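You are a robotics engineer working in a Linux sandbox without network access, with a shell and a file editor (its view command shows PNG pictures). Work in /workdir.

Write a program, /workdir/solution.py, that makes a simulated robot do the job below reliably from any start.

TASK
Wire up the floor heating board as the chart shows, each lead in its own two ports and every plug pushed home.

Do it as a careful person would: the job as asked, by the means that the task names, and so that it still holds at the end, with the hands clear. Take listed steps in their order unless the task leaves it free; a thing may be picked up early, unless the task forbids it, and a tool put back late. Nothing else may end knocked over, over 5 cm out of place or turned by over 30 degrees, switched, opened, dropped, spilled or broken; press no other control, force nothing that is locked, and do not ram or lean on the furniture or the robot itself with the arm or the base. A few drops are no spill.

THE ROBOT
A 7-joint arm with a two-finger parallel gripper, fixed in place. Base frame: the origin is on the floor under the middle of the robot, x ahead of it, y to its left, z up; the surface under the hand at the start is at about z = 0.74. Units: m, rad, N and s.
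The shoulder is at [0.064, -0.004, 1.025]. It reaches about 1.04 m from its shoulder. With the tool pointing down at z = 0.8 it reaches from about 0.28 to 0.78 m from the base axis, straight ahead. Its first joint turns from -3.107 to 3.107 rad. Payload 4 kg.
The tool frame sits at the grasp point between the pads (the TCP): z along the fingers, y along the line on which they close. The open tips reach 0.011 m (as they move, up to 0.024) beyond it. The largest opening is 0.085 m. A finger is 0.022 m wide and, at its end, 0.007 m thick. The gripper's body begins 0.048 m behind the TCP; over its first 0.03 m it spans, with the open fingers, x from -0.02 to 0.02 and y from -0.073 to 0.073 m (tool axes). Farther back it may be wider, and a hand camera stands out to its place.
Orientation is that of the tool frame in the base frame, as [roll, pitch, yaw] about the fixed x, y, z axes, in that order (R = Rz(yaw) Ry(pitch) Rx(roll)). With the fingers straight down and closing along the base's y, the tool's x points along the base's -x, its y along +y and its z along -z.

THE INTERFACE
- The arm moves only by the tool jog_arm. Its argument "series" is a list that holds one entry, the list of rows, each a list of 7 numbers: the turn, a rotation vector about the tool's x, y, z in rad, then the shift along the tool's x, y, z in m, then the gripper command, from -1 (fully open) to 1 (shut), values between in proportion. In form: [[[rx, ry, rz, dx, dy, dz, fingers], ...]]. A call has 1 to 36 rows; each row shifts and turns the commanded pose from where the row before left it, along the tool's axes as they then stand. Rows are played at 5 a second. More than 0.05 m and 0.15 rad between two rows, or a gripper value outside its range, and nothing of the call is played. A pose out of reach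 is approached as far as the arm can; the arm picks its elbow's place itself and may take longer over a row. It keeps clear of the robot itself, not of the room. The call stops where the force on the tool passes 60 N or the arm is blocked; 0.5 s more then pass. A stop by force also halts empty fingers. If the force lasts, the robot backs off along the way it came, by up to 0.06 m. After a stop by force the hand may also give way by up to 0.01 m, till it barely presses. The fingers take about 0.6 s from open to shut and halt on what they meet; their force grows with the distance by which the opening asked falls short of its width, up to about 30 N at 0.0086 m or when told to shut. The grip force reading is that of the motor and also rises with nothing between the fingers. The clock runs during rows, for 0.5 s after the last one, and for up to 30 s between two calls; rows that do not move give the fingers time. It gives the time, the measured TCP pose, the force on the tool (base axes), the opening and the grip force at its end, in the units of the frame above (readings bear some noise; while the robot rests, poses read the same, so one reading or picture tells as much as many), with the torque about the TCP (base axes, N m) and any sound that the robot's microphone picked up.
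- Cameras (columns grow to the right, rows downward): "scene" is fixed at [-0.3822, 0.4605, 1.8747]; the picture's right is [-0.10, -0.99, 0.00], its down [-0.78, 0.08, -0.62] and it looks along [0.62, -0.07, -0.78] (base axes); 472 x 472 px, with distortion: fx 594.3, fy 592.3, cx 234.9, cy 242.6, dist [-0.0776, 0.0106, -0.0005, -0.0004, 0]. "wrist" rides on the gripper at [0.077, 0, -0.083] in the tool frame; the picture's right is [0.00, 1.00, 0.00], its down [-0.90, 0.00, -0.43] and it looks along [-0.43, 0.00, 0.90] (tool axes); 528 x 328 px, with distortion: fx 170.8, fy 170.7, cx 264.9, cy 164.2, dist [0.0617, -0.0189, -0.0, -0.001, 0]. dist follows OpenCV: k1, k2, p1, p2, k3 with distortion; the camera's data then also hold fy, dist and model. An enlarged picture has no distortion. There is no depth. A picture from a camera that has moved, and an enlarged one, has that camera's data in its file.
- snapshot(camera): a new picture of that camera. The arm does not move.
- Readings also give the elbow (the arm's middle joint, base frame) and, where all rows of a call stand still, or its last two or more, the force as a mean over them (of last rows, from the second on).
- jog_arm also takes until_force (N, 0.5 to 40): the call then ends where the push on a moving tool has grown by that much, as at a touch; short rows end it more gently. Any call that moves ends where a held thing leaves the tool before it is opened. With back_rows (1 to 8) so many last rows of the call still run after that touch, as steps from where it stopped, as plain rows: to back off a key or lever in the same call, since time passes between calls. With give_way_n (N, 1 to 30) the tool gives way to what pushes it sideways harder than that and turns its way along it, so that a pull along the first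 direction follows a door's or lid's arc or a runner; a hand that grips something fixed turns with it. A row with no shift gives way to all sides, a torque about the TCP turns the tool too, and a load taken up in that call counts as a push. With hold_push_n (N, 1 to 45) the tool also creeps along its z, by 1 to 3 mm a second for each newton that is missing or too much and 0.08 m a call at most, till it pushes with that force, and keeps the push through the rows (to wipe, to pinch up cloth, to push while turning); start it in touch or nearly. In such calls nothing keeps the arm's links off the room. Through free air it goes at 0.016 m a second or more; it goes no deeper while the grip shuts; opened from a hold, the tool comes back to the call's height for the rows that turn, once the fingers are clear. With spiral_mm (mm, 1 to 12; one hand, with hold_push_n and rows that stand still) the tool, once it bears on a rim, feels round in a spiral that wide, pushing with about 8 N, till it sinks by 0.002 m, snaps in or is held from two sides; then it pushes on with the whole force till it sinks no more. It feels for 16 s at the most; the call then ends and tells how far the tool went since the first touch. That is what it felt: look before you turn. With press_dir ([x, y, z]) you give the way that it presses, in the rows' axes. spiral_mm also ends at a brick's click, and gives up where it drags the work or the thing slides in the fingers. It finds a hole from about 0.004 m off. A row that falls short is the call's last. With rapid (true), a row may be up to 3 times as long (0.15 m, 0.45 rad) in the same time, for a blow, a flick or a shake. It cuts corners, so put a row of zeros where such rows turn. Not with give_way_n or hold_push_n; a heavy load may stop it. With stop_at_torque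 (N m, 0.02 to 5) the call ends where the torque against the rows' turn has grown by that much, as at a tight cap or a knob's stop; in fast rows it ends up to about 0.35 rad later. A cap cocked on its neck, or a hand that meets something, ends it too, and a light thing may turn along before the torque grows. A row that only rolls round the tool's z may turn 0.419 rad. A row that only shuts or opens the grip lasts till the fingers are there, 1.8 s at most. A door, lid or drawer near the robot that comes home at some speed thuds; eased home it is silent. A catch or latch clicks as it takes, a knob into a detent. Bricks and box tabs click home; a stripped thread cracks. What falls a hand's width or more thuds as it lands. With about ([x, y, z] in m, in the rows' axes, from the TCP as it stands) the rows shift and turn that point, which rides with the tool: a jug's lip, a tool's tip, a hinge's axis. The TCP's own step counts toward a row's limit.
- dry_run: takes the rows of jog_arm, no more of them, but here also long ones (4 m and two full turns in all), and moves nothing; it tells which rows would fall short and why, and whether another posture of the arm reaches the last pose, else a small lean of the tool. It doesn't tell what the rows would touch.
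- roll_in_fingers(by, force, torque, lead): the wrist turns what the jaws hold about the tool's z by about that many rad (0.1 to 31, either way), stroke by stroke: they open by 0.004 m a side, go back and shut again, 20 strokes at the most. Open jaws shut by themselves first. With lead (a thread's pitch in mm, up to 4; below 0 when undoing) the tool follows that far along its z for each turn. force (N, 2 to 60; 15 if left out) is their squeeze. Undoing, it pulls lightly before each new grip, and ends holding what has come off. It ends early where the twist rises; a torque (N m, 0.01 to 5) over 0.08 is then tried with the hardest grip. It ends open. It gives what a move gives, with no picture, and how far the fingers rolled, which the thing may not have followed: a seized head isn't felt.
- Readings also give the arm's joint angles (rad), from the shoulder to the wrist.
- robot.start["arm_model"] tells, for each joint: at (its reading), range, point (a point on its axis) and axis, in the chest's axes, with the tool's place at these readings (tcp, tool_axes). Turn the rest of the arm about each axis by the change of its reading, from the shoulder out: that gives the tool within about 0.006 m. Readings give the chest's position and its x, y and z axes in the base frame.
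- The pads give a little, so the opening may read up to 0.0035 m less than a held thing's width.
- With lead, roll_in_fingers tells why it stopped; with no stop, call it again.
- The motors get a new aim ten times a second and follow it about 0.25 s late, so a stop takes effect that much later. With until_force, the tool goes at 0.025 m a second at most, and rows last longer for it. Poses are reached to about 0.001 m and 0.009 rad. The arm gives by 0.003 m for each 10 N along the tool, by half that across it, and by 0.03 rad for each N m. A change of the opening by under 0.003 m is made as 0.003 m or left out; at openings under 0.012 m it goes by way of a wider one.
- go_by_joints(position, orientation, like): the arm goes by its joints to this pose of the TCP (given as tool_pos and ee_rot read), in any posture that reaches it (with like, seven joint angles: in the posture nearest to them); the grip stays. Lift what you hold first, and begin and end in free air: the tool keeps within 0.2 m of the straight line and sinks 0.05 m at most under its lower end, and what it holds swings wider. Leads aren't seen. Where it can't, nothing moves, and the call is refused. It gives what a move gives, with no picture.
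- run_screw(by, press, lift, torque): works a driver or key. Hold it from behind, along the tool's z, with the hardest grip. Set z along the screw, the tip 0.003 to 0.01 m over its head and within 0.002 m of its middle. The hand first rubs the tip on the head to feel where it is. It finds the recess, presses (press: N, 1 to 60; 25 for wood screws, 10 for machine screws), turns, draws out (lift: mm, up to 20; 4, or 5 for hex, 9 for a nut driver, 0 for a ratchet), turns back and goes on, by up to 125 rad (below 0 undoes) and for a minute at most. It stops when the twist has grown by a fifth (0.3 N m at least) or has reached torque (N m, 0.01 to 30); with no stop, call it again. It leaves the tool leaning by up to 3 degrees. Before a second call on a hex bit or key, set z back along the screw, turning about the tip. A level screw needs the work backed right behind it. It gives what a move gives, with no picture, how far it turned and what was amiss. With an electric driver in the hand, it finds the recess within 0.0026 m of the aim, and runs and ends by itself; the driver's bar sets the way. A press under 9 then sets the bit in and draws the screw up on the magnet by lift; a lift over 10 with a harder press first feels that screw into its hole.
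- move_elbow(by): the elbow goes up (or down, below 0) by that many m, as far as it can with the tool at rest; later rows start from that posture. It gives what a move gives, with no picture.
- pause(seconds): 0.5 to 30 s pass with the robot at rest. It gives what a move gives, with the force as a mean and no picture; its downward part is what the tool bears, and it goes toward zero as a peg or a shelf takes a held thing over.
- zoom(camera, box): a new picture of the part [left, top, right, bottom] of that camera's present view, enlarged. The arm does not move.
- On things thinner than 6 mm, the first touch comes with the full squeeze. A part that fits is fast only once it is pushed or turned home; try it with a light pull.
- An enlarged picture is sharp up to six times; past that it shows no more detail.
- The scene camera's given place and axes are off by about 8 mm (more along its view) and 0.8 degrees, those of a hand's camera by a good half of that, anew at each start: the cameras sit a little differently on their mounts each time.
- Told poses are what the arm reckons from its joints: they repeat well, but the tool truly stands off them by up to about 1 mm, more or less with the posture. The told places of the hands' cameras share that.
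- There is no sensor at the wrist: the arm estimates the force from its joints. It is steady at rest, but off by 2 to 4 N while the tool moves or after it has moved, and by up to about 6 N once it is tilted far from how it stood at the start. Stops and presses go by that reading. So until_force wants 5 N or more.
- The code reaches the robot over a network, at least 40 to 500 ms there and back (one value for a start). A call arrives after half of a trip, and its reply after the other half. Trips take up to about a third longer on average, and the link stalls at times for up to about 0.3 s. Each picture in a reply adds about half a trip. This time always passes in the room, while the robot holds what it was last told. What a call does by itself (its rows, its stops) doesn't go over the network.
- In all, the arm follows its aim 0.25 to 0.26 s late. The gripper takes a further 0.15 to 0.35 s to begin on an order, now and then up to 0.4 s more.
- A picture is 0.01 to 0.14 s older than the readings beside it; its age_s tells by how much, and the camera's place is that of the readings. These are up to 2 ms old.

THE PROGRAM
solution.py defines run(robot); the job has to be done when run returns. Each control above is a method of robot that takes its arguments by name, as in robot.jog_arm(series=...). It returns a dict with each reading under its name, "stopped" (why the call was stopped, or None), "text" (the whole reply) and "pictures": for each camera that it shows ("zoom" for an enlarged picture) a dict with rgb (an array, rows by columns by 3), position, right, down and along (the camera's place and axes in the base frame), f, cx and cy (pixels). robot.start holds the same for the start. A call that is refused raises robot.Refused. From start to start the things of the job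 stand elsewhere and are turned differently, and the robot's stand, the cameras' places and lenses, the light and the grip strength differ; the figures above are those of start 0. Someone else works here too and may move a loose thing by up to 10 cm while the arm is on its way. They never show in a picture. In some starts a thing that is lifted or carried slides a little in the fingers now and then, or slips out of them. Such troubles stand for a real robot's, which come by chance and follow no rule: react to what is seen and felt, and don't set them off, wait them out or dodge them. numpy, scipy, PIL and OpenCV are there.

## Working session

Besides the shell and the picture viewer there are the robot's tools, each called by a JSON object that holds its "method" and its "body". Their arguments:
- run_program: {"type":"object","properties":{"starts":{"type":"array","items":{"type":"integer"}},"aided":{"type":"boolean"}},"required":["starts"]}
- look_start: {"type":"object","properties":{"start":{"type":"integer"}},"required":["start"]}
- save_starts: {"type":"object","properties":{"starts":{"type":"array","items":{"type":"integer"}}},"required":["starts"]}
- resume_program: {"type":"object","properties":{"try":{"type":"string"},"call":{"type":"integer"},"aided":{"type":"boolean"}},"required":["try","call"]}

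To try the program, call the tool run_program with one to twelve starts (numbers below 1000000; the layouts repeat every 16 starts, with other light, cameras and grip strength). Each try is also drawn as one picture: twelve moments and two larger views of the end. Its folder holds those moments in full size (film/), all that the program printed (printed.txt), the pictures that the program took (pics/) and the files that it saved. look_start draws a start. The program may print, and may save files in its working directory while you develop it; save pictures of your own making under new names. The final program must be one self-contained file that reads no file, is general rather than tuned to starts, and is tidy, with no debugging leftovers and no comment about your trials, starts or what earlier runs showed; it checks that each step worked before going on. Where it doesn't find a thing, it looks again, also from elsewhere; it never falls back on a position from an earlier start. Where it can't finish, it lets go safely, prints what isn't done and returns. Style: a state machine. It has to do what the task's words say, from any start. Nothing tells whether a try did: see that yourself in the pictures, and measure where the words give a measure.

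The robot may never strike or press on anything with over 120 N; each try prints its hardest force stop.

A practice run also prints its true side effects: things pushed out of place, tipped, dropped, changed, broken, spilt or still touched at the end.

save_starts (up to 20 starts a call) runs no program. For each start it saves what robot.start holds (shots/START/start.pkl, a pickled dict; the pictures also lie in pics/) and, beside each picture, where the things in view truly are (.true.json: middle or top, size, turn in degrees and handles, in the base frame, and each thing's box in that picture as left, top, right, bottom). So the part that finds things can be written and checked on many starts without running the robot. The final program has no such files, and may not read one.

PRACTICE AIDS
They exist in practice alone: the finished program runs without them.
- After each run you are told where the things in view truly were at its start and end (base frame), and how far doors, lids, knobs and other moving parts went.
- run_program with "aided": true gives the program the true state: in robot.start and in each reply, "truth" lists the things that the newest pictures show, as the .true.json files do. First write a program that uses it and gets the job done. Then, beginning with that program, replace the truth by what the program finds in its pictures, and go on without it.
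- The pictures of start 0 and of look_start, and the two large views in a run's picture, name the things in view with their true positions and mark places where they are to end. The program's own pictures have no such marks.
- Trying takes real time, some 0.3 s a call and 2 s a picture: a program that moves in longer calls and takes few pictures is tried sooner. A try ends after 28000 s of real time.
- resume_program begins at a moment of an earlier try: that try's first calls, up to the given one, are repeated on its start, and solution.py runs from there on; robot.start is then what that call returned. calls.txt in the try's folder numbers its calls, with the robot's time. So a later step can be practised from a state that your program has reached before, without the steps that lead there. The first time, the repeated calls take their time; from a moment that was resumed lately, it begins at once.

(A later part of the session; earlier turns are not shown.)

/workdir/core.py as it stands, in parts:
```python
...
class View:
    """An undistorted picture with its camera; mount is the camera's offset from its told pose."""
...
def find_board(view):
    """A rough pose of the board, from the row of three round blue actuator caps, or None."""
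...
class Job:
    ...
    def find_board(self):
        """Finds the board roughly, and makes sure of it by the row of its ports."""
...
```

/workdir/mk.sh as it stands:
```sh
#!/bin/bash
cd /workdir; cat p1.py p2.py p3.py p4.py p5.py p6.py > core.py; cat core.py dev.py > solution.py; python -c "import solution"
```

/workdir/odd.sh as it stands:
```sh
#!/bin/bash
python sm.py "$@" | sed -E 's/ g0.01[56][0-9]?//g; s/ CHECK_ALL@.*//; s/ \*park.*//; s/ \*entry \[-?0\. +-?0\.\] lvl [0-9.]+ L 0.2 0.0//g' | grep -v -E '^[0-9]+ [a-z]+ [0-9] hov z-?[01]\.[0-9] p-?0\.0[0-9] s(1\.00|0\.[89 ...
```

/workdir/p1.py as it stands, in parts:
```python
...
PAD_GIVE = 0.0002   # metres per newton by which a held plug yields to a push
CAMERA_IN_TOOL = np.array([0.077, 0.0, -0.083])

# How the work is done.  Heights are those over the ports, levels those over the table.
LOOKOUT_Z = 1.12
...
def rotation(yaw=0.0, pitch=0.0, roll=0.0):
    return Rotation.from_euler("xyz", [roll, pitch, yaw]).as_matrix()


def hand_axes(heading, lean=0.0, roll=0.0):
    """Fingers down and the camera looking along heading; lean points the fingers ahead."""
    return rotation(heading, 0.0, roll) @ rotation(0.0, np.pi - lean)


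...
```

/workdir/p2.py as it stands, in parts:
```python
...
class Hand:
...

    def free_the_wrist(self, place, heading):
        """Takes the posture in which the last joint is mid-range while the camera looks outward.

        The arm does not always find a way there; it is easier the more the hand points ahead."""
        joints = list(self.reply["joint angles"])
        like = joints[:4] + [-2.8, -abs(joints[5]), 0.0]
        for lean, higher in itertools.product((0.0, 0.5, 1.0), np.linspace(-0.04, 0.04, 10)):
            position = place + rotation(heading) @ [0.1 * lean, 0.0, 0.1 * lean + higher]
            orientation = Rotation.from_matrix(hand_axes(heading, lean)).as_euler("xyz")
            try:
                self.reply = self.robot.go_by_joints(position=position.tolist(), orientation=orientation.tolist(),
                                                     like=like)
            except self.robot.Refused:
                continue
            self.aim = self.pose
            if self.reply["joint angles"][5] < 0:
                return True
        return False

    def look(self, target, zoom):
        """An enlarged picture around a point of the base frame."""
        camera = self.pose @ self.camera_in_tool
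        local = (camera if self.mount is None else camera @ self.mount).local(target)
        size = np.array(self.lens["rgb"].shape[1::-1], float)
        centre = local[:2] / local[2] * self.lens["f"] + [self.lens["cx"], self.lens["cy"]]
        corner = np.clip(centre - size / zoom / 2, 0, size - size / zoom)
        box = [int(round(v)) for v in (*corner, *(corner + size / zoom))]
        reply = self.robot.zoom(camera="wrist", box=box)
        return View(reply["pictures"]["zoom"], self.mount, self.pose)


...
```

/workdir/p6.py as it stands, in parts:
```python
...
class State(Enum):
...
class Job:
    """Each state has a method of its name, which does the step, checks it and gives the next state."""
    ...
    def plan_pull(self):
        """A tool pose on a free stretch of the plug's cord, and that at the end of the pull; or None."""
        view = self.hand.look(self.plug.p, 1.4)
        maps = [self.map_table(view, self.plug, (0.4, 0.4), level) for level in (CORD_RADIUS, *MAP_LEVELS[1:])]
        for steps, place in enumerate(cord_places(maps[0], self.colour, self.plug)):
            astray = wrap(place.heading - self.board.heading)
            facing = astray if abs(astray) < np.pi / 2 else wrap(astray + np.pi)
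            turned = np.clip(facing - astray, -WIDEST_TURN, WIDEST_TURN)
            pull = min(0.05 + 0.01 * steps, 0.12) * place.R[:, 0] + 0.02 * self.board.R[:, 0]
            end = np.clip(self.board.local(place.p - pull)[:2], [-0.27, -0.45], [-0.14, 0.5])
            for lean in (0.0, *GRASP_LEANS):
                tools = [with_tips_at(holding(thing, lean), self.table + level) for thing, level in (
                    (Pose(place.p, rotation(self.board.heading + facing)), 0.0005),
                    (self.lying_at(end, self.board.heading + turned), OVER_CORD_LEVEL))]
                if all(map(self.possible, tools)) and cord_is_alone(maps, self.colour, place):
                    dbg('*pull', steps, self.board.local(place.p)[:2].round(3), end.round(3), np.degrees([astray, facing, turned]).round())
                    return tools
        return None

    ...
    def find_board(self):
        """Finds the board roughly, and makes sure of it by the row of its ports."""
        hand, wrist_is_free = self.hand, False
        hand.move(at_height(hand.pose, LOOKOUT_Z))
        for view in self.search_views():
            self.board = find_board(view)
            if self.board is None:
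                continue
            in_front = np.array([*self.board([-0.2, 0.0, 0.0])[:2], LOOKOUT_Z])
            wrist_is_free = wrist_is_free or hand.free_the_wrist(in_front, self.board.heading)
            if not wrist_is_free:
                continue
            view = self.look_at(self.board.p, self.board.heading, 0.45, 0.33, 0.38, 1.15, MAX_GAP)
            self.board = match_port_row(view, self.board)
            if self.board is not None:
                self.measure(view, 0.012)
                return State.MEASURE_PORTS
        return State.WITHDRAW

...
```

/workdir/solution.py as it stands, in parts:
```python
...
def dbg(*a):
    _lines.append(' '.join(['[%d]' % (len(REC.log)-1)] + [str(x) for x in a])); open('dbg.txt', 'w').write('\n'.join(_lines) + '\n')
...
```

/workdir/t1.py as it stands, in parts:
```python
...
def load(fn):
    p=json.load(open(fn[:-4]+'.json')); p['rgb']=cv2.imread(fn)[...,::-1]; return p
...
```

```bash
cd /workdir; head -60 runs/016_start606/dbg.txt | cut -c1-200
```

```text
[0] -- FIND_BOARD None None t 0.0
[4] -- MEASURE_PORTS None None t 18.4
[24] board [0.4651 0.3881 0.7869] 45.860036193934654 [-3.7867  5.4714 -3.7601] 0.33508548423564455 39
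[24] -- READ_CHART None None t 44.6
[28] {'red': [0, 3], 'blue': [1, 5], 'yellow': [2, 4], 'green': [7, 8], 'black': [6, 9]}
[28] -- SURVEY None None t 50.5
[33] red (-0.083 0.094 -6 1.00) (-0.068 0.206 -7 1.00)
[33] blue (-0.164 0.256 -15 0.99) (-0.135 0.364 -15 0.98)
[33] yellow (-0.050 -0.161 4 1.00) (-0.063 -0.049 5 1.00)
[33] green (-0.138 -0.184 36 1.00) (-0.072 -0.275 36 1.00)
[33] black (-0.060 -0.004 -16 1.00) (-0.091 -0.112 -15 1.00)
[33] order ('black', 'red', 'yellow', 'blue', 'green') 20.3 {('black', 'yellow')}
[33] *park [-0.063 -0.049] [-0.14 -0.03] 18
[33] -- INSPECT yellow None t 58.2
[36] plug [0.4568 0.3102 0.7488] -38.96268275499903
[36] *entry [0. 0.] lvl 1.5 L 0.2 0.0
[36] -- PICK_UP yellow None t 62.5
[38] hover [-0.6762  0.3881  1.0839] 0.045885097096524684 0.9183673469387755
[38] *entry [0. 0.] lvl 2.5 L 0.2 0.0
[41] gap 0.0161 [-0.4018  0.5982  0.8727]
[41] -- MOVE_ASIDE yellow None t 73.2
[44] *DROP 1 5 0.0161 [0.4507, 0.3043, 0.7741]
[47]       [call 47 jog_arm t=86.9] stopped in row 4: the force on the tool changed by as much as was asked; the commanded pose now lies on the row's line, as far along as the tool got []
[48] -- SURVEY yellow None t 88.4
[54] red (-0.083 0.094 -7 1.00) (-0.068 0.206 -6 1.00)
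[54] blue (-0.135 0.364 -15 0.98) (-0.165 0.256 -15 0.98)
[54] yellow (-0.051 -0.161 4 1.00) (-0.140 -0.033 18 1.00)
[54] green (-0.138 -0.184 36 1.00) (-0.072 -0.275 36 1.00)
[54] black (-0.060 -0.004 -16 1.00) (-0.091 -0.112 -14 1.00)
[54] order ('black', 'red', 'yellow', 'blue', 'green') 18.0 {('black', 'yellow')}
[54] *park [-0.138 -0.184] [-0.2  -0.21] 44
[54] -- INSPECT green None t 97.1
[56] plug [0.5005 0.1618 0.7486] -8.12110565534391
[56] *entry [0. 0.] lvl 5.0 L 0.2 0.0
[56] -- PICK_UP green None t 101.3
[58] hover [-0.3119  0.4275  1.3561] 0.03391688371236273 0.8181818181818182
[58] *entry [0. 0.] lvl 5.0 L 0.2 0.0
[61] gap 0.0161 [ 0.6577  0.5901 -0.3067]
[61] -- MOVE_ASIDE green None t 111.9
[64] *DROP 3 5 0.0 [0.4988, 0.1541, 0.7939]
[64] -- SET_DOWN green None t 117.9
[65] -- SURVEY green None t 119.4
[71] red (-0.083 0.094 -6 1.00) (-0.068 0.207 -7 1.00)
[71] blue (-0.164 0.256 -15 0.99) (-0.134 0.365 -14 0.98)
[71] yellow (-0.051 -0.161 3 1.00) (-0.140 -0.033 18 1.00)
[71] green (-0.072 -0.275 36 1.00) (-0.133 -0.188 33 1.00)
[71] black (-0.060 -0.004 -16 1.00) (-0.091 -0.112 -14 1.00)
[71] order ('black', 'red', 'yellow', 'blue', 'green') 18.1 {('black', 'yellow')}
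[71] *park [-0.072 -0.275] [-0.11 -0.33] 27
[71] -- INSPECT green None t 128.0
[73] plug [0.6111 0.1448 0.7486] -7.912312081419827
[73] *entry [0. 0.] lvl 1.5 L 0.2 0.0
[73] -- PICK_UP green None t 132.9
[75] hover [0.01   0.2773 0.5226] -0.012996727855914724 0.9696969696969697
[75] *entry [0. 0.] lvl 1.7 L 0.2 0.0
[78] gap 0.0161 [0.4356 0.2058 0.2357]
[78] -- MOVE_ASIDE green None t 143.8
[82] -- SURVEY green None t 153.8
[88] red (-0.083 0.094 -6 1.00) (-0.068 0.207 -6 1.00)
[88] blue (-0.135 0.365 -14 0.99) (-0.165 0.256 -15 0.98)
```

View /workdir/runs/016_start606/film.png

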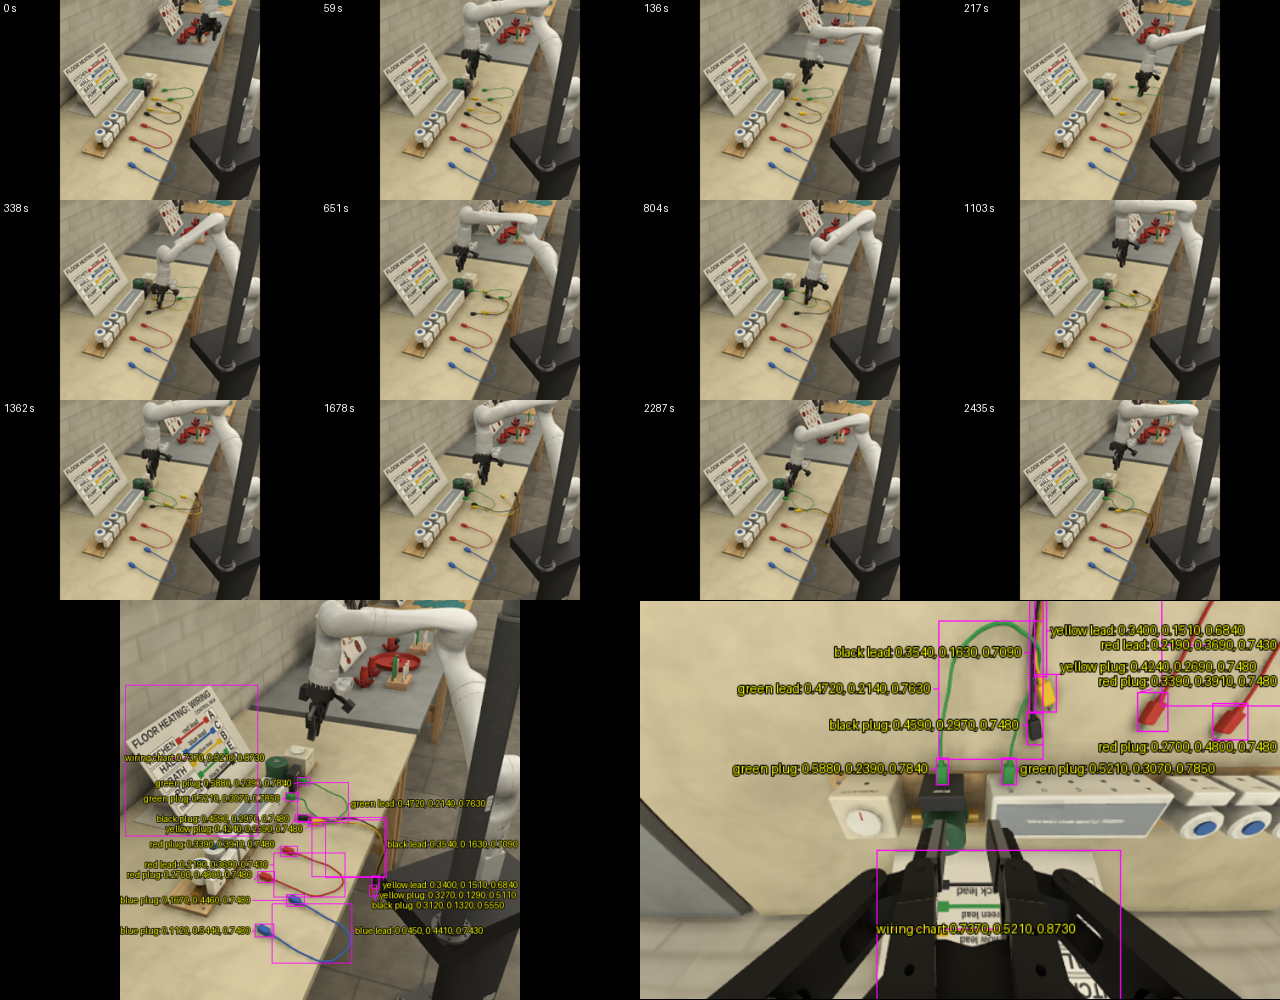

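```bash
cd /workdir && grep -h ' board ' runs/01[2356]_*/dbg.txt | cut -c1-140; ./odd.sh 016_start606 | cut -c1-230 | head -50
```

```text
[24] board [0.5385 0.381  0.7856] 44.94783696587507 [-2.5434  0.4166  6.7299] 0.09731621602588475 34
[24] board [0.6436 0.346  0.785 ] 45.01205779103633 [-0.0795 -3.2229 -2.0317] 0.14667051903459452 35
[24] board [0.6095 0.3816 0.7854] 44.939434339710395 [-1.3135 -1.6626  3.9494] 0.1819629192186606 36
[24] board [0.5726 0.3466 0.7853] 45.08526894789146 [ 1.3717 -0.6401  3.601 ] 0.17306501678832698 37
[24] board [0.466  0.4513 0.7844] 45.07533248873774 [-0.5184  0.17   -3.6899] 0.19970556388478528 34
[24] board [0.5026 0.3456 0.7856] 44.98262063098249 [-0.2653  1.0228  3.6857] 0.13431606308414942 37
[24] board [0.5013 0.3456 0.7855] 44.99850521437132 [-0.5874 -4.6649 -4.7398] 0.15997722866543074 36
[24] board [0.5722 0.4164 0.7849] 44.97807548650211 [-0.7763  0.9681 -1.5048] 0.14664361164921125 37
[24] board [0.4667 0.4534 0.7853] 45.133488724898235 [-2.4654 -2.4042  1.5742] 0.1419929845025828 36
[24] board [0.4658 0.3828 0.7858] 45.01828897663238 [-0.4465 -2.0325  8.7303] 0.1595263360581172 36
[24] board [0.5736 0.276  0.7858] 45.018596880036164 [ 3.5051 -2.0007 -6.7517] 0.11166666686356855 35
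[24] board [0.5718 0.2756 0.7859] 45.06154503550456 [4.4453 0.3251 7.5137] 0.12650053615469684 35
[24] board [0.4665 0.453  0.7859] 44.97332216123985 [ -4.1207  -4.5087 -19.6014] 0.13130615312648386 23
[24] board [0.4657 0.3828 0.7855] 45.03021869085449 [ 0.7439  1.7437 -3.4395] 0.1618789851716553 34
[24] board [0.4319 0.4169 0.7856] 44.96861358486081 [ 1.664  -0.9517 -5.3228] 0.2171793670854471 36
[24] board [0.5732 0.3458 0.7854] 44.89357854251447 [-3.46   -0.5888  3.5821] 0.20928200408055483 36
[24] board [0.573  0.2744 0.7854] 44.983710470328575 [ 1.5251 -3.5717 -5.9021] 0.10594903241022742 35
[24] board [0.5021 0.3474 0.7854] 45.00869735466822 [1.8334 1.8041 2.8772] 0.11633899317649374 36
[24] board [0.4656 0.3818 0.7855] 45.004105065845785 [-3.2518 -1.012   7.3931] 0.14485394279421637 36
[24] board [0.5728 0.3475 0.7855] 45.00326381529426 [ 2.9717 -3.0177 -3.3764] 0.11786753246302317 35
[24] board [0.5028 0.3448 0.7857] 44.93886485080813 [-3.6179 -2.2016 -9.1397] 0.13537088317616552 31
[24] board [0.4651 0.3881 0.7869] 45.860036193934654 [-3.7867  5.4714 -3.7601] 0.33508548423564455 39
== 016_start606
33 yellow None hov z1.1 p0.05 s0.92 MOVE_ASIDE@41 *DROP 1 5 0.0161 [0.4507, 0.3043, 0.7741] < stopped in row 4: force >
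54 green None hov z1.4 p0.03 s0.82 MOVE_ASIDE@61 *DROP 3 5 0.0 [0.4988, 0.1541, 0.7939] SET_DOWN@64
88 green None hov z1.2 p-0.00 s0.69 MOVE_ASIDE@95 *DROP 4 5 0.0 [0.5047, 0.1547, 0.7947] SET_DOWN@98
105 green None hov z0.7 p-0.01 s0.97 MOVE_ASIDE@112 < stopped in row 4: force >
122 black 6
131 black 6
140 black 9 hov z1.8 p0.16 s0.33 @151 ih -0.2 0.2 -1.2 p-0.13 s1.00 h- P9.2/14 SET_DOWN@161 *spot [-0.052 -0.297] [-0.08 -0.24]
170 yellow None *entry [17.  0.] lvl 1.5 L 0.2 0.0 hov z1.6 p0.09 s0.92 *entry [18. -0.] lvl 3.0 L 0.2 0.0 MOVE_ASIDE@178
188 black 9 PULL_CLEAR@191 *pull 0 [-0.06  -0.208] [-0.14  -0.208] [0. 0. 0.] g0.0076
203 blue None
212 blue None
221 blue None
230 blue None PULL_CLEAR@233 *pull 1 [-0.199  0.269] [-0.27   0.289] [-20. -20.   0.]
240 red 0
249 red 0
258 red 3
267 red 3 PULL_CLEAR@270 *pull 0 [-0.11  0.1 ] [-0.178  0.113] [-14. -14.   0.]
277 red None
286 red None
295 red None
304 red None PULL_CLEAR@307 *pull 0 [-0.109  0.1  ] [-0.178  0.111] [-13. -13.   0.]
314 yellow None hov z-0.4 p0.01 s1.00 MOVE_ASIDE@322 *DROP 7 8 0.0 [0.5882, 0.1327, 0.7927] SET_DOWN@326
333 green 8 hov z1.5 p0.03 s0.86 @343 ih 0.0 0.3 -0.1 p-0.03 s1.00 h -2.1 -1.0 P6.0/14 SNAP P1.9/14 *BLIND @363 seat 0.0 s0.00 @363 seat 0.0 s0.00 @363 seat 0.0 s0.00 @363 seat 0.0 s0.00 @363 seat 0.0 s0.00 @363 seat -1.7 s1.00 @3
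370 green 7 hov z1.0 p-0.02 s0.79 @380 ih -0.1 0.6 -0.0 p0.01 s1.00 h -1.2 -0.3 P4.2/25 SNAP P-0.0/20 @393 seat -0.1 s1.00
398 yellow 2 hov z7.6 p-0.02 s0.18
409 yellow 4 hov z0.3 p-0.01 s0.14
419 yellow 4 PULL_CLEAR@421
427 yellow 2 hov z7.0 p-0.04 s0.16
438 yellow 2 hov z8.6 p0.05 s0.56 SET_DOWN@449 *spot [-0.116  0.03 ] [-0.15 -0.05] < stopped in row 8: force >
463 blue 5
474 yellow None hov z0.7 p-0.02 s0.14
484 blue 5
498 blue 1
507 black 6 *not there
517 black 6 hov z-0.0 p-0.01 s0.35 @528 ih -0.7 0.4 0.9 p-0.01 s0.98 h -1.2 -0.2 P3.8/20 SNAP P-0.2/20 < None ['heard: pop']> @546 seat -1.4 s0.13 @548 seat -1.2 s0.15
553 yellow 4 PULL_CLEAR@555 *pull 0 [-0.113 -0.245] [-0.181 -0.231] [-15. -15.   0.] g0.0071
567 blue 1 PULL_CLEAR@570 *pull 1 [-0.168  0.38 ] [-0.245  0.4  ] [-20. -20.   0.]
577 black 9 *entry [  3. -22.] lvl 1.5 L 0.2 0.0 hov z2.4 p0.13 s0.43 *entry [  5. -23.] lvl 3.8 L 0.2 0.0 @587 ih -0.1 0.2 -1.1 p-0.10 s1.00 h -3.1 -1.9 P12.9/23 SET_DOWN@597 *spot [-0.052 -0.3  ] [-0.08 -0.28]
606 black 9 PULL_CLEAR@608 *pull 0 [-0.105 -0.278] [-0.175 -0.276] [-3. -3.  0.] g0.0071
620 red 0
629 red 0
638 red 3
647 red 3 PULL_CLEAR@650 *pull 0 [-0.109  0.1  ] [-0.178  0.111] [-13. -13.   0.]
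657 yellow 2 *entry [-0. -4.] lvl 5.0 L 0.2 0.0 hov z0.2 p-0.01 s0.17
667 yellow 2 *entry [ 0. -4.] lvl 5.0 L 0.2 0.0 hov z1.0 p0.06 s0.20
677 yellow 4 hov z1.0 p-0.01 s0.17
687 yellow 4 PULL_CLEAR@689 *pull 0 [-0.167 -0.234] [-0.237 -0.229] [-5. -5.  0.] g0.0071 @708 seat 0.0 s0.00 @708 seat 0.0 s0.00 @708 seat 0.0 s0.00 @708 seat -13.3 s0.33 @708 seat 0.0 s0.00 @708 seat 0.0 s0.00 @708 seat 0.0 s0.0
708 blue 5 @724 seat 0.0 s0.00 @724 seat 0.0 s0.00 @724 seat 0.0 s0.00 @724 seat -14.0 s0.27 @724 seat 0.0 s0.00 @724 seat 0.0 s0.00 @724 seat 0.0 s0.00 @724 seat 0.0 s0.00 @724 seat 0.0 s0.00 @724 seat -1.3 s0.15
724 blue 5 @740 seat 0.0 s0.00 @740 seat 0.0 s0.00 @740 seat 0.0 s0.00 @740 seat -10.9 s0.29 @740 seat 0.0 s0.00 @740 seat 0.0 s0.00 @740 seat 0.0 s0.00 @740 seat 0.0 s0.00 @740 seat 0.0 s0.00 @740 seat 4.2 s0.14
```

```bash
cd /workdir && cat > jt.py <<'E'
import pickle,sys,numpy as np
np.set_printoptions(precision=2,suppress=True,linewidth=200)
L=pickle.load(open('runs/'+sys.argv[1]+'/log.pkl','rb'))
for i in range(int(sys.argv[2]),int(sys.argv[3])+1):
    n,k,r=L[i]
    if 'joint angles' in r:
        extra=[x for x in r['text'].split('\n') if not x.split(':')[0] in ('time','tool_pos','ee_rot','force','torque','finger_gap','finger_force','joint angles','elbow','chest position','chest axes','mean force')]
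        print(i,n,np.array(r['tool_pos']),np.array(r['joint angles']),np.array(r['elbow']),r.get('stopped') or '',' '.join(extra)[:200] if i else '')
E
python jt.py 016_start606 0 30; python jt.py 016_start606 122 130; python jt.py 016_start606 203 210; echo; python jt.py 016_start505 0 28
```

```text
0 start [ 0.46 -0.04  1.1 ] [ 2.14 -0.74  1.35  1.47  0.75  1.8   2.48] [ 0.22 -0.23  1.34]  
1 jog_arm [ 0.46 -0.04  1.12] [ 2.15 -0.73  1.34  1.42  0.74  1.84  2.5 ] [ 0.22 -0.23  1.34]  joints allow a turn about the tool's z of: [6.283, -0.698]
2 go_by_joints [0.31 0.24 1.08] [ 2.69 -0.26  1.67  1.69 -2.88 -1.43 -0.27] [ 0.16 -0.03  1.43]  
3 jog_arm [0.35 0.28 0.97] [ 2.59 -0.41  1.51  2.22 -2.25 -0.66 -0.85] [ 0.2  -0.08  1.41]  joints allow a turn about the tool's z of: [2.967, -4.363]
5 jog_arm [0.31 0.35 0.94] [ 3.06 -0.55  1.66  2.21 -1.92 -0.81 -1.36] [ 0.28 -0.01  1.39]  out of reach, approached as far as the arm can: row 3 (row 3: joint 1 at its end (1 is at the shoulder); short by 0.021 m and 0.0 rad) joints allow a turn about the tool's z of: [1.745, -4.363]
6 jog_arm [0.31 0.35 0.94] [ 3.06 -0.55  1.66  2.21 -1.92 -0.81 -1.36] [ 0.28 -0.01  1.39]  out of reach, approached as far as the arm can: row 1 (row 1: joint 1 at its end (1 is at the shoulder); short by 0.033 m and 0.0 rad) joints allow a turn about the tool's z of: [1.745, -4.363]
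8 jog_arm [0.31 0.35 0.94] [ 3.06 -0.56  1.66  2.21 -1.92 -0.81 -1.35] [ 0.28 -0.01  1.39]  out of reach, approached as far as the arm can: row 1 (row 1: joint 1 at its end (1 is at the shoulder); short by 0.014 m and 0.105 rad) joints allow a turn about the tool's z of: [1.745, -4.363]
9 jog_arm [0.31 0.35 0.94] [ 3.06 -0.6   1.62  2.21 -1.89 -0.86 -1.37] [ 0.29 -0.01  1.38]  out of reach, approached as far as the arm can: row 1 (row 1: joint 1 at its end (1 is at the shoulder); short by 0.014 m and 0.105 rad) joints allow a turn about the tool's z of: [1.745, -4.363]
11 jog_arm [0.31 0.35 0.94] [ 3.06 -0.6   1.62  2.21 -1.89 -0.86 -1.37] [ 0.29 -0.01  1.38]  out of reach, approached as far as the arm can: row 1 (row 1: joint 1 at its end (1 is at the shoulder); short by 0.017 m and 0.122 rad) joints allow a turn about the tool's z of: [1.745, -4.363]
12 jog_arm [0.31 0.35 0.94] [ 3.06 -0.6   1.62  2.21 -1.89 -0.86 -1.37] [ 0.29 -0.01  1.38]  out of reach, approached as far as the arm can: row 1 (row 1: joint 1 at its end (1 is at the shoulder); short by 0.017 m and 0.122 rad) joints allow a turn about the tool's z of: [1.745, -4.363]
14 jog_arm [0.38 0.32 0.89] [ 2.96 -0.73  1.78  2.27 -1.59 -0.74 -1.37] [ 0.33 -0.04  1.34]  joints allow a turn about the tool's z of: [1.745, -4.363]
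16 jog_arm [0.38 0.32 0.91] [ 2.91 -0.7   1.71  2.24 -1.7  -0.76 -1.28] [ 0.32 -0.05  1.35]  joints allow a turn about the tool's z of: [1.92, -4.363]
17 jog_arm [0.47 0.25 0.85] [ 2.96 -1.17  1.65  1.68 -1.96 -1.46 -0.07] [ 0.44 -0.06  1.19]  joints allow a turn about the tool's z of: [3.142, -3.142]
19 jog_arm [0.47 0.25 0.91] [ 2.96 -1.09  1.59  1.61 -2.05 -1.54 -0.02] [ 0.43 -0.06  1.23]  joints allow a turn about the tool's z of: [3.316, -3.142]
20 jog_arm [0.48 0.27 0.85] [ 3.03 -1.03  1.86  1.63 -2.11 -1.3  -1.15] [ 0.42 -0.03  1.25]  joints allow a turn about the tool's z of: [1.92, -4.363]
22 jog_arm [0.48 0.27 0.91] [ 3.02 -0.96  1.79  1.55 -2.19 -1.4  -1.1 ] [ 0.4  -0.03  1.27]  joints allow a turn about the tool's z of: [1.92, -4.363]
23 jog_arm [0.57 0.15 0.89] [ 2.4  -1.14  1.58  1.94 -1.76 -0.95 -0.44] [ 0.35 -0.25  1.21]  joints allow a turn about the tool's z of: [3.665, -3.491]
25 jog_arm [0.57 0.15 0.91] [ 2.4  -1.11  1.54  1.92 -1.82 -0.98 -0.41] [ 0.34 -0.24  1.22]  joints allow a turn about the tool's z of: [3.665, -3.491]
26 jog_arm [0.55 0.41 1.11] [ 3.06 -0.81  1.58  1.38 -2.01 -1.21 -0.58] [ 0.36 -0.01  1.32]  out of reach, approached as far as the arm can: row 9 (row 9: joint 1 at its end (1 is at the shoulder); short by 0.026 m and 0.0 rad) joints allow a turn about the tool's z of: [2.443, -3.665]
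27 jog_arm [0.55 0.41 1.11] [ 3.06 -0.81  1.58  1.37 -2.01 -1.21 -0.58] [ 0.36 -0.01  1.32]  out of reach, approached as far as the arm can: row 1 (row 1: joint 1 at its end (1 is at the shoulder); short by 0.031 m and 0.0 rad) joints allow a turn about the tool's z of: [2.443, -3.665]
29 jog_arm [0.53 0.2  0.99] [ 2.85 -0.95  1.64  1.39 -2.2  -1.62 -0.29] [ 0.39 -0.08  1.27]  joints allow a turn about the tool's z of: [3.142, -3.491]
123 jog_arm [0.42 0.3  0.99] [ 3.06 -0.85  1.68  1.53 -2.29 -1.51 -0.61] [ 0.37 -0.01  1.31]  out of reach, approached as far as the arm can: row 1 (row 1: joint 1 at its end (1 is at the shoulder); short by 0.029 m and 0.052 rad) joints allow a turn about the tool's z of: [2.443, -3.665]
124 jog_arm [0.43 0.3  0.99] [ 3.06 -0.85  1.68  1.53 -2.29 -1.5  -0.62] [ 0.37 -0.01  1.31]  out of reach, approached as far as the arm can: row 1 (row 1: joint 1 at its end (1 is at the shoulder); short by 0.028 m and 0.052 rad) joints allow a turn about the tool's z of: [2.443, -3.665]
126 jog_arm [0.42 0.32 0.96] [ 3.06 -0.9   1.63  1.63 -2.17 -1.42 -0.82] [ 0.39 -0.01  1.29]  out of reach, approached as far as the arm can: row 2 (row 2: joint 1 at its end (1 is at the shoulder); short by 0.026 m and 0.087 rad) joints allow a turn about the tool's z of: [2.269, -3.84]
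127 jog_arm [0.53 0.2  0.99] [ 2.85 -0.98  1.59  1.39 -2.16 -1.66 -0.31] [ 0.39 -0.09  1.26]  joints allow a turn about the tool's z of: [3.142, -3.491]
129 jog_arm [0.42 0.3  0.99] [ 3.06 -0.92  1.57  1.52 -2.22 -1.59 -0.65] [ 0.39 -0.01  1.29]  out of reach, approached as far as the arm can: row 4 (row 4: joint 1 at its end (1 is at the shoulder); short by 0.014 m and 0.0 rad) joints allow a turn about the tool's z of: [2.443, -3.665]
130 jog_arm [0.42 0.3  0.99] [ 3.06 -0.91  1.59  1.53 -2.23 -1.58 -0.65] [ 0.39 -0.01  1.29]  out of reach, approached as far as the arm can: row 1 (row 1: joint 1 at its end (1 is at the shoulder); short by 0.034 m and 0.0 rad) joints allow a turn about the tool's z of: [2.443, -3.665]
204 jog_arm [0.42 0.3  0.99] [ 3.06 -0.84  1.67  1.54 -2.3  -1.5  -0.61] [ 0.37 -0.01  1.31]  out of reach, approached as far as the arm can: row 1 (row 1: joint 1 at its end (1 is at the shoulder); short by 0.036 m and 0.035 rad) joints allow a turn about the tool's z of: [2.443, -3.665]
205 jog_arm [0.42 0.3  0.99] [ 3.06 -0.87  1.63  1.55 -2.27 -1.52 -0.65] [ 0.38 -0.01  1.3 ]  out of reach, approached as far as the arm can: row 1 (row 1: joint 1 at its end (1 is at the shoulder); short by 0.036 m and 0.035 rad) joints allow a turn about the tool's z of: [2.443, -3.665]
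207 jog_arm [0.41 0.3  0.99] [ 3.06 -0.86  1.63  1.56 -2.27 -1.51 -0.67] [ 0.38 -0.01  1.3 ]  out of reach, approached as far as the arm can: row 1 (row 1: joint 1 at its end (1 is at the shoulder); short by 0.024 m and 0.017 rad) joints allow a turn about the tool's z of: [2.443, -3.665]
208 jog_arm [0.53 0.2  0.99] [ 2.85 -0.96  1.62  1.39 -2.18 -1.63 -0.3 ] [ 0.39 -0.09  1.27]  joints allow a turn about the tool's z of: [3.142, -3.491]
210 jog_arm [0.42 0.3  0.99] [ 3.06 -0.87  1.64  1.53 -2.27 -1.54 -0.61] [ 0.38 -0.01  1.3 ]  out of reach, approached as far as the arm can: row 4 (row 4: joint 1 at its end (1 is at the shoulder); short by 0.015 m and 0.0 rad) joints allow a turn about the tool's z of: [2.443, -3.665]

0 start [0.18 0.33 1.12] [1.21 0.09 0.   1.54 0.   1.52 1.93] [0.08 0.03 1.44]  
1 jog_arm [0.18 0.33 1.12] [1.21 0.09 0.   1.53 0.   1.52 1.93] [0.08 0.03 1.44]  joints allow a turn about the tool's z of: [5.061, -1.047]
2 go_by_joints [0.35 0.23 1.08] [-0.    0.22 -0.85  1.58 -2.98 -1.42 -0.07] [ 0.15 -0.01  1.44]  
3 jog_arm [0.39 0.28 0.97] [-0.28  0.28 -1.13  2.11 -2.6  -0.51 -0.42] [ 0.17 -0.04  1.43]  joints allow a turn about the tool's z of: [2.967, -4.189]
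5 jog_arm [0.27 0.45 0.89] [ 0.86  0.48 -0.55  2.05 -1.94 -0.53 -1.56] [0.19 0.14 1.4 ]  joints allow a turn about the tool's z of: [2.443, -4.712]
7 jog_arm [0.27 0.45 0.91] [ 0.81  0.44 -0.61  2.03 -2.04 -0.56 -1.45] [0.19 0.13 1.41]  joints allow a turn about the tool's z of: [2.443, -4.712]
8 jog_arm [0.38 0.37 0.85] [ 0.27  0.9  -1.06  1.61 -2.29 -1.14 -0.15] [0.38 0.08 1.29]  joints allow a turn about the tool's z of: [3.491, -3.491]
10 jog_arm [0.38 0.37 0.91] [ 0.25  0.83 -1.11  1.54 -2.37 -1.25 -0.09] [0.36 0.07 1.31]  joints allow a turn about the tool's z of: [3.491, -3.491]
11 jog_arm [0.38 0.37 0.85] [ 0.41  0.78 -0.78  1.61 -2.52 -1.01 -1.2 ] [0.33 0.11 1.33]  joints allow a turn about the tool's z of: [2.269, -4.712]
13 jog_arm [0.38 0.37 0.91] [ 0.38  0.7  -0.83  1.54 -2.58 -1.14 -1.14] [0.31 0.09 1.35]  joints allow a turn about the tool's z of: [2.269, -4.712]
14 jog_arm [0.43 0.28 0.89] [-0.03  0.46 -0.78  2.18 -2.02 -0.25 -0.87] [ 0.24 -0.01  1.4 ]  joints allow a turn about the tool's z of: [3.142, -4.189]
16 jog_arm [0.43 0.28 0.91] [-0.14  0.45 -0.93  2.15 -2.14 -0.34 -0.75] [ 0.23 -0.03  1.41]  joints allow a turn about the tool's z of: [3.142, -4.189]
17 jog_arm [0.52 0.22 0.86] [-0.14  0.97 -1.13  1.54 -2.22 -1.23  0.24] [ 0.4  -0.06  1.27]  joints allow a turn about the tool's z of: [3.84, -2.967]
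19 jog_arm [0.52 0.22 0.91] [-0.15  0.9  -1.18  1.48 -2.29 -1.33  0.29] [ 0.38 -0.06  1.29]  joints allow a turn about the tool's z of: [3.84, -2.967]
20 jog_arm [0.51 0.23 0.86] [-0.02  0.83 -0.86  1.56 -2.45 -1.08 -0.84] [ 0.37 -0.01  1.31]  joints allow a turn about the tool's z of: [2.618, -4.189]
22 jog_arm [0.51 0.23 0.91] [-0.04  0.76 -0.91  1.49 -2.51 -1.2  -0.79] [ 0.35 -0.02  1.33]  joints allow a turn about the tool's z of: [2.618, -4.189]
23 jog_arm [0.6  0.1  0.89] [-0.69  0.89 -1.18  1.79 -2.2  -0.62 -0.04] [ 0.3  -0.21  1.29]  joints allow a turn about the tool's z of: [3.665, -3.316]
25 jog_arm [0.61 0.1  0.91] [-0.71  0.87 -1.22  1.77 -2.24 -0.67 -0.02] [ 0.29 -0.21  1.3 ]  joints allow a turn about the tool's z of: [3.665, -3.316]
26 jog_arm [0.58 0.42 1.14] [ 0.11  0.67 -1.16  1.12 -2.33 -1.12 -0.34] [0.32 0.02 1.36]  joints allow a turn about the tool's z of: [2.967, -3.491]
28 jog_arm [0.31 0.41 0.99] [ 0.42  0.68 -1.09  1.46 -2.54 -1.36 -0.75] [0.3  0.1  1.36]  joints allow a turn about the tool's z of: [2.618, -4.189]
```

```bash
cd /workdir && cat > oor.py <<'E'
import pickle,glob,re,sys,numpy as np,collections
np.set_printoptions(precision=2,suppress=True,linewidth=200)
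for d in sorted(sum((glob.glob('runs/'+p+'_*') for p in sys.argv[1:]),[])):
    try: L=pickle.load(open(d+'/log.pkl','rb'))
    except Exception: continue
    J=np.array([r['joint angles'] for n,k,r in L[4:] if 'joint angles' in r])
    if len(J)<5: continue
    c=collections.Counter(m for n,k,r in L[1:] for m in re.findall(r'\(row \d+: ([^;(]*)',r['text']))
    print(d[5:],J.min(0),J.max(0),dict(c))
E
python oor.py 012 013 015 016
```

```text
012_start16 [-0.51  0.43 -1.17  0.59 -2.77 -1.7  -1.98] [ 1.14  1.2  -0.12  2.04 -2.02 -0.24  0.5 ] {}
012_start17 [-0.5   0.6  -1.41  0.24 -2.41 -1.81 -1.86] [ 0.79  1.41 -0.71  1.99 -1.78 -0.53  0.59] {}
012_start18 [-0.41  0.47 -1.11  0.02 -2.76 -1.86 -1.73] [ 0.96  1.28 -0.26  2.04 -2.14 -0.35  0.58] {}
012_start20 [-0.61  0.45 -1.42  0.59 -2.55 -1.7  -2.15] [ 0.76  1.33 -0.5   2.2  -1.78 -0.42  0.43] {}
012_start22 [-0.46  0.48 -1.31  0.14 -2.64 -1.83 -2.4 ] [ 1.22  1.16 -0.39  2.06 -1.82 -0.39  0.15] {}
012_start25 [-0.75  0.38 -1.27  0.63 -2.73 -1.55 -2.01] [ 1.    1.13 -0.36  2.24 -1.79 -0.2   0.39] {}
013_start10 [-0.67  0.39 -1.45  0.62 -2.67 -1.55 -2.14] [ 1.09  1.17 -0.36  2.29 -1.72 -0.2   0.35] {}
013_start11 [-0.44  0.55 -1.39  0.25 -2.56 -1.76 -1.58] [ 0.95  1.32 -0.37  2.04 -1.85 -0.43  0.74] {}
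013_start13 [-0.43  0.47 -1.18  0.04 -2.62 -1.87 -1.6 ] [ 1.28  1.13 -0.22  2.11 -1.91 -0.36  0.19] {}
013_start15 [-0.69  0.51 -1.36  0.68 -2.45 -1.66 -1.75] [ 0.91  1.18 -0.83  2.28 -1.6  -0.47  0.11] {}
013_start60005 [-0.76  0.49 -1.65  0.62 -2.43 -1.72 -1.7 ] [ 0.55  1.36 -0.86  2.32 -1.55 -0.54  0.56] {}
013_start70007 [-0.68  0.27 -1.28  0.59 -2.76 -1.61 -1.24] [ 1.    1.24  0.02  2.29 -1.88 -0.13  1.08] {}
015_start12 [-0.56  0.65 -1.52  0.41 -2.52 -1.75 -2.37] [ 1.07  1.27 -0.68  2.01 -1.27 -0.59  0.08] {}
015_start14 [-0.73  0.49 -1.65  0.72 -2.52 -1.69 -2.03] [ 1.04  1.44 -0.71  2.2  -1.49 -0.17  0.57] {}
015_start50003 [-0.52  0.33 -1.24  0.62 -2.7  -1.64 -1.67] [ 1.26  1.09 -0.31  2.24 -1.8  -0.22  0.18] {}
015_start80008 [-0.64  0.61 -1.5   0.6  -2.35 -1.8  -2.47] [ 0.72  1.4  -0.87  2.2  -1.59 -0.7   0.39] {}
016_start101 [-0.7   0.32 -1.5   0.56 -2.68 -1.65 -1.52] [ 0.82  1.27 -0.21  2.36 -1.56 -0.22  0.79] {}
016_start202 [-0.67  0.36 -1.37  0.63 -2.65 -1.65 -2.12] [ 1.1   1.15 -0.26  2.18 -1.92 -0.21  0.43] {}
016_start303 [-0.62  0.36 -1.28  0.72 -2.71 -1.61 -2.59] [ 1.19  1.11 -0.29  2.29 -1.67 -0.19  0.33] {}
016_start404 [-0.54  0.35 -1.26  0.55 -2.71 -1.67 -1.57] [ 0.99  1.25  0.68  2.45 -1.87  0.36  0.59] {}
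016_start505 [-0.71  0.44 -1.29  0.63 -2.65 -1.67 -2.07] [ 0.96  1.13 -0.48  2.23 -1.75 -0.25  0.45] {}
016_start606 [ 2.35 -1.49  1.4   0.87 -2.41 -1.8  -1.58] [ 3.07 -0.55  1.93  2.27 -1.59 -0.74  0.45] {'joint 1 at its end ': 360}
```

{"method": "save_starts", "body": {"starts": [700,701,702,703,704,705,706,707,708,709,710,711,712,713,714,715,716,717,718,719]}}

```text
shots/700: start.pkl, pics/000_scene.true.json, pics/000_wrist.true.json
shots/701: start.pkl, pics/000_scene.true.json, pics/000_wrist.true.json
shots/702: start.pkl, pics/000_scene.true.json, pics/000_wrist.true.json
shots/703: start.pkl, pics/000_scene.true.json, pics/000_wrist.true.json
shots/704: start.pkl, pics/000_scene.true.json, pics/000_wrist.true.json
shots/705: start.pkl, pics/000_scene.true.json, pics/000_wrist.true.json
shots/706: start.pkl, pics/000_scene.true.json, pics/000_wrist.true.json
shots/707: start.pkl, pics/000_scene.true.json, pics/000_wrist.true.json
shots/708: start.pkl, pics/000_scene.true.json, pics/000_wrist.true.json
shots/709: start.pkl, pics/000_scene.true.json, pics/000_wrist.true.json
shots/710: start.pkl, pics/000_scene.true.json, pics/000_wrist.true.json
shots/711: start.pkl, pics/000_scene.true.json, pics/000_wrist.true.json
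shots/712: start.pkl, pics/000_scene.true.json, pics/000_wrist.true.json
shots/713: start.pkl, pics/000_scene.true.json, pics/000_wrist.true.json
shots/714: start.pkl, pics/000_scene.true.json, pics/000_wrist.true.json
shots/715: start.pkl, pics/000_scene.true.json, pics/000_wrist.true.json
shots/716: start.pkl, pics/000_scene.true.json, pics/000_wrist.true.json
shots/717: start.pkl, pics/000_scene.true.json, pics/000_wrist.true.json
shots/718: start.pkl, pics/000_scene.true.json, pics/000_wrist.true.json
shots/719: start.pkl, pics/000_scene.true.json, pics/000_wrist.true.json
```

{"method": "save_starts", "body": {"starts": [720,721,722,723,724,725,726,727,728,729,730,731,732,733,734,735,736,737,738,739]}}

```text
shots/720: start.pkl, pics/000_scene.true.json, pics/000_wrist.true.json
shots/721: start.pkl, pics/000_scene.true.json, pics/000_wrist.true.json
shots/722: start.pkl, pics/000_scene.true.json, pics/000_wrist.true.json
shots/723: start.pkl, pics/000_scene.true.json, pics/000_wrist.true.json
shots/724: start.pkl, pics/000_scene.true.json, pics/000_wrist.true.json
shots/725: start.pkl, pics/000_scene.true.json, pics/000_wrist.true.json
shots/726: start.pkl, pics/000_scene.true.json, pics/000_wrist.true.json
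shots/727: start.pkl, pics/000_scene.true.json, pics/000_wrist.true.json
shots/728: start.pkl, pics/000_scene.true.json, pics/000_wrist.true.json
shots/729: start.pkl, pics/000_scene.true.json, pics/000_wrist.true.json
shots/730: start.pkl, pics/000_scene.true.json, pics/000_wrist.true.json
shots/731: start.pkl, pics/000_scene.true.json, pics/000_wrist.true.json
shots/732: start.pkl, pics/000_scene.true.json, pics/000_wrist.true.json
shots/733: start.pkl, pics/000_scene.true.json, pics/000_wrist.true.json
shots/734: start.pkl, pics/000_scene.true.json, pics/000_wrist.true.json
shots/735: start.pkl, pics/000_scene.true.json, pics/000_wrist.true.json
shots/736: start.pkl, pics/000_scene.true.json, pics/000_wrist.true.json
shots/737: start.pkl, pics/000_scene.true.json, pics/000_wrist.true.json
shots/738: start.pkl, pics/000_scene.true.json, pics/000_wrist.true.json
shots/739: start.pkl, pics/000_scene.true.json, pics/000_wrist.true.json
```

{"method": "save_starts", "body": {"starts": [740,741,742,743,744,745,746,747,748,749,750,751,752,753,754,755,756,757,758,759]}}

```text
shots/740: start.pkl, pics/000_scene.true.json, pics/000_wrist.true.json
shots/741: start.pkl, pics/000_scene.true.json, pics/000_wrist.true.json
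shots/742: start.pkl, pics/000_scene.true.json, pics/000_wrist.true.json
shots/743: start.pkl, pics/000_scene.true.json, pics/000_wrist.true.json
shots/744: start.pkl, pics/000_scene.true.json, pics/000_wrist.true.json
shots/745: start.pkl, pics/000_scene.true.json, pics/000_wrist.true.json
shots/746: start.pkl, pics/000_scene.true.json, pics/000_wrist.true.json
shots/747: start.pkl, pics/000_scene.true.json, pics/000_wrist.true.json
shots/748: start.pkl, pics/000_scene.true.json, pics/000_wrist.true.json
shots/749: start.pkl, pics/000_scene.true.json, pics/000_wrist.true.json
shots/750: start.pkl, pics/000_scene.true.json, pics/000_wrist.true.json
shots/751: start.pkl, pics/000_scene.true.json, pics/000_wrist.true.json
shots/752: start.pkl, pics/000_scene.true.json, pics/000_wrist.true.json
shots/753: start.pkl, pics/000_scene.true.json, pics/000_wrist.true.json
shots/754: start.pkl, pics/000_scene.true.json, pics/000_wrist.true.json
shots/755: start.pkl, pics/000_scene.true.json, pics/000_wrist.true.json
shots/756: start.pkl, pics/000_scene.true.json, pics/000_wrist.true.json
shots/757: start.pkl, pics/000_scene.true.json, pics/000_wrist.true.json
shots/758: start.pkl, pics/000_scene.true.json, pics/000_wrist.true.json
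shots/759: start.pkl, pics/000_scene.true.json, pics/000_wrist.true.json
```

```bash
cd /workdir && cat > t12.py <<'E'
import pickle,glob,json,sys,numpy as np
from core import *
np.set_printoptions(precision=2,suppress=True,linewidth=200)
rows=[]
for d in sorted(glob.glob('shots/*'),key=lambda d:int(d[6:])):
    s=pickle.load(open(d+'/start.pkl','rb'))
    b=[find_board(View(s['pictures'][c])) for c in ('scene','wrist')]
    rows.append((np.arctan2(s['tool_pos'][1],s['tool_pos'][0]),d[6:],np.array(s['tool_pos']),np.array(s['joint angles']),[None if x is None else (x.p[:2].round(2).tolist(),round(np.degrees(x.heading))) for x in b]))
print(len(rows))
rows.sort(key=lambda r:r[0])
for r in rows[:22]+rows[-5:]: print(round(r[0],2),*r[1:])
print('scene fails',[r[1] for r in rows if r[4][0] is None]); print('both fail',[r[1] for r in rows if r[4]==[None,None]])
print('odd headings',[(r[1],r[4]) for r in rows if any(x and abs(x[1]-45)>8 for x in r[4])])
E
python t12.py
```

```text
76
-0.4 757 [ 0.42 -0.18  1.12] [-0.12  0.22  0.45  1.39 -0.1   1.55 -2.58] [([0.59, 0.25], 45), None]
-0.27 744 [ 0.49 -0.13  1.07] [ 0.13  0.38  0.66  1.39 -0.23  1.46 -2.62] [([0.58, 0.35], 46), None]
-0.11 752 [ 0.46 -0.05  1.04] [ 2.1  -0.83  1.38  1.64  0.81  1.67  2.43] [([0.56, 0.37], 46), None]
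-0.1 719 [ 0.46 -0.05  1.08] [ 2.11 -0.76  1.37  1.53  0.76  1.74  2.48] [([0.44, 0.38], 44), None]
-0.09 734 [ 0.48 -0.05  1.1 ] [ 0.25  0.27  0.49  1.4  -0.13  1.51 -2.9 ] [([0.46, 0.37], 46), None]
-0.09 730 [ 0.54 -0.05  1.02] [ 0.36  0.5   0.75  1.4  -0.34  1.37 -2.75] [([0.5, 0.35], 46), None]
-0.09 711 [ 0.46 -0.04  1.04] [ 2.15 -0.87  1.32  1.63  0.85  1.73  2.36] [([0.55, 0.27], 45), None]
-0.03 721 [ 0.46 -0.01  1.11] [ 2.19 -0.71  1.38  1.44  0.71  1.79  2.46] [([0.65, 0.34], 45), None]
0.01 735 [0.44 0.   1.08] [ 2.13 -0.65  1.41  1.62  0.64  1.63  2.43] [([0.46, 0.38], 45), None]
0.02 709 [0.51 0.01 1.06] [-0.63  0.56 -1.12  1.37  0.5   1.51  2.68] [([0.56, 0.28], 44), None]
0.03 701 [0.46 0.01 1.04] [-0.81  0.81 -1.7   1.58  0.81  1.66  2.29] [([0.47, 0.45], 45), None]
0.07 742 [0.46 0.03 1.1 ] [-0.77  0.62 -1.55  1.43  0.62  1.68  2.44] [([0.5, 0.47], 46), None]
0.08 740 [0.47 0.04 1.05] [-0.61  0.44 -1.06  1.53  0.39  1.4   2.67] [([0.57, 0.36], 45), None]
0.09 753 [0.46 0.04 1.03] [-0.66  0.44 -1.12  1.6   0.41  1.35  2.63] [([0.64, 0.34], 45), None]
0.09 12 [0.46 0.04 1.1 ] [-0.74  0.56 -1.48  1.41  0.56  1.65  2.47] [([0.49, 0.44], 45), None]
0.1 741 [0.44 0.04 1.12] [-0.77  0.45 -1.4   1.4   0.44  1.65  2.57] [([0.6, 0.25], 45), ([0.57, 0.26], 45)]
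0.12 707 [0.37 0.04 1.13] [ 1.88 -0.35  1.32  1.62  0.34  1.6   2.58] [([0.44, 0.4], 45), None]
0.19 729 [0.45 0.09 1.08] [-0.56  0.42 -1.16  1.49  0.39  1.48  2.54] [([0.48, 0.33], 46), None]
0.2 724 [0.45 0.09 1.12] [-0.56  0.43 -1.24  1.37  0.41  1.61  2.52] [([0.59, 0.35], 45), None]
0.21 736 [0.45 0.1  1.11] [-0.55  0.45 -1.25  1.38  0.42  1.62  2.48] [([0.54, 0.38], 44), None]
0.22 722 [0.45 0.1  1.13] [-0.54  0.46 -1.29  1.34  0.44  1.66  2.47] [([0.6, 0.42], 44), ([0.61, 0.38], 46)]
0.24 755 [0.45 0.11 1.03] [-0.48  0.45 -1.1   1.61  0.4   1.34  2.46] [([0.43, 0.42], 44), None]
1.34 749 [0.09 0.37 1.11] [ 1.47  0.13 -0.03  1.51  0.    1.5   1.64] [([0.44, 0.46], 44), None]
1.37 718 [0.08 0.37 1.12] [ 1.5   0.13 -0.02  1.48  0.    1.53  1.61] [([0.45, 0.41], 45), None]
1.39 700 [0.07 0.37 1.09] [ 1.53  0.14 -0.02  1.57  0.    1.43  1.59] [([0.46, 0.48], 45), None]
1.47 748 [0.04 0.37 1.12] [ 1.61  0.15 -0.02  1.48  0.    1.52  1.51] [([0.46, 0.5], 44), None]
1.5 758 [0.03 0.44 1.02] [ 1.63  0.33 -0.01  1.52  0.    1.28  1.51] [([0.47, 0.44], 44), None]
scene fails ['4', '751', '733']
both fail ['751']
odd headings []
```

```bash
cd /workdir && python - <<'E'
s=open('p2.py').read()
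a=s.index('    def free_the_wrist'); b=s.index('    def look(')
s=s[:a]+'''    def take_working_posture(self, place, heading):
        """Goes to a place in the posture in which no joint nears its end while the camera looks outward.

        The arm does not always find a way there; it is easier the more the hand points ahead."""
        like = WORKING_POSTURE + np.arctan2(place[1], place[0]) * np.eye(7)[0]
        for lean, higher in itertools.product((0.0, 0.5, 1.0), np.linspace(-0.04, 0.04, 10)):
            position = place + rotation(heading) @ [0.1 * lean, 0.0, 0.1 * lean + higher]
            orientation = Rotation.from_matrix(hand_axes(heading, lean)).as_euler("xyz")
            try:
                self.reply = self.robot.go_by_joints(position=position.tolist(), orientation=orientation.tolist(),
                                                     like=like.tolist())
            except self.robot.Refused:
                dbg('refused', lean, higher)
                continue
            self.aim = self.pose
            dbg('posture', self.reply["joint angles"], self.reply["time"])
            if np.abs(self.reply["joint angles"] - like).max() < 1.5:
                return True
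        return False

'''+s[b:]
open('p2.py','w').write(s)
s=open('p6.py').read()
s=s.replace('wrist_is_free','in_posture').replace('free_the_wrist','take_working_posture')
s=s.replace("[-0.27, -0.45], [-0.14, 0.5]","[-0.22, -0.45], [-0.14, 0.5]")
open('p6.py','w').write(s)
s=open('p1.py').read()
s=s.replace("CAMERA_IN_TOOL = np.array([0.077, 0.0, -0.083])\n","CAMERA_IN_TOOL = np.array([0.077, 0.0, -0.083])\nWORKING_POSTURE = np.array([-0.4, 0.35, -0.7, 1.4, -2.9, -1.5, 0.0])    # joint angles, with the hand straight ahead\n")
open('p1.py','w').write(s)
E
./mk.sh; cat >> solution.py <<'E'
def _stop(self):
    print(' | '.join(l for l in _lines if '--' not in l)); return State.DONE
Job.survey = _stop
E
python -c "import solution"
```

```text
(no output)
```

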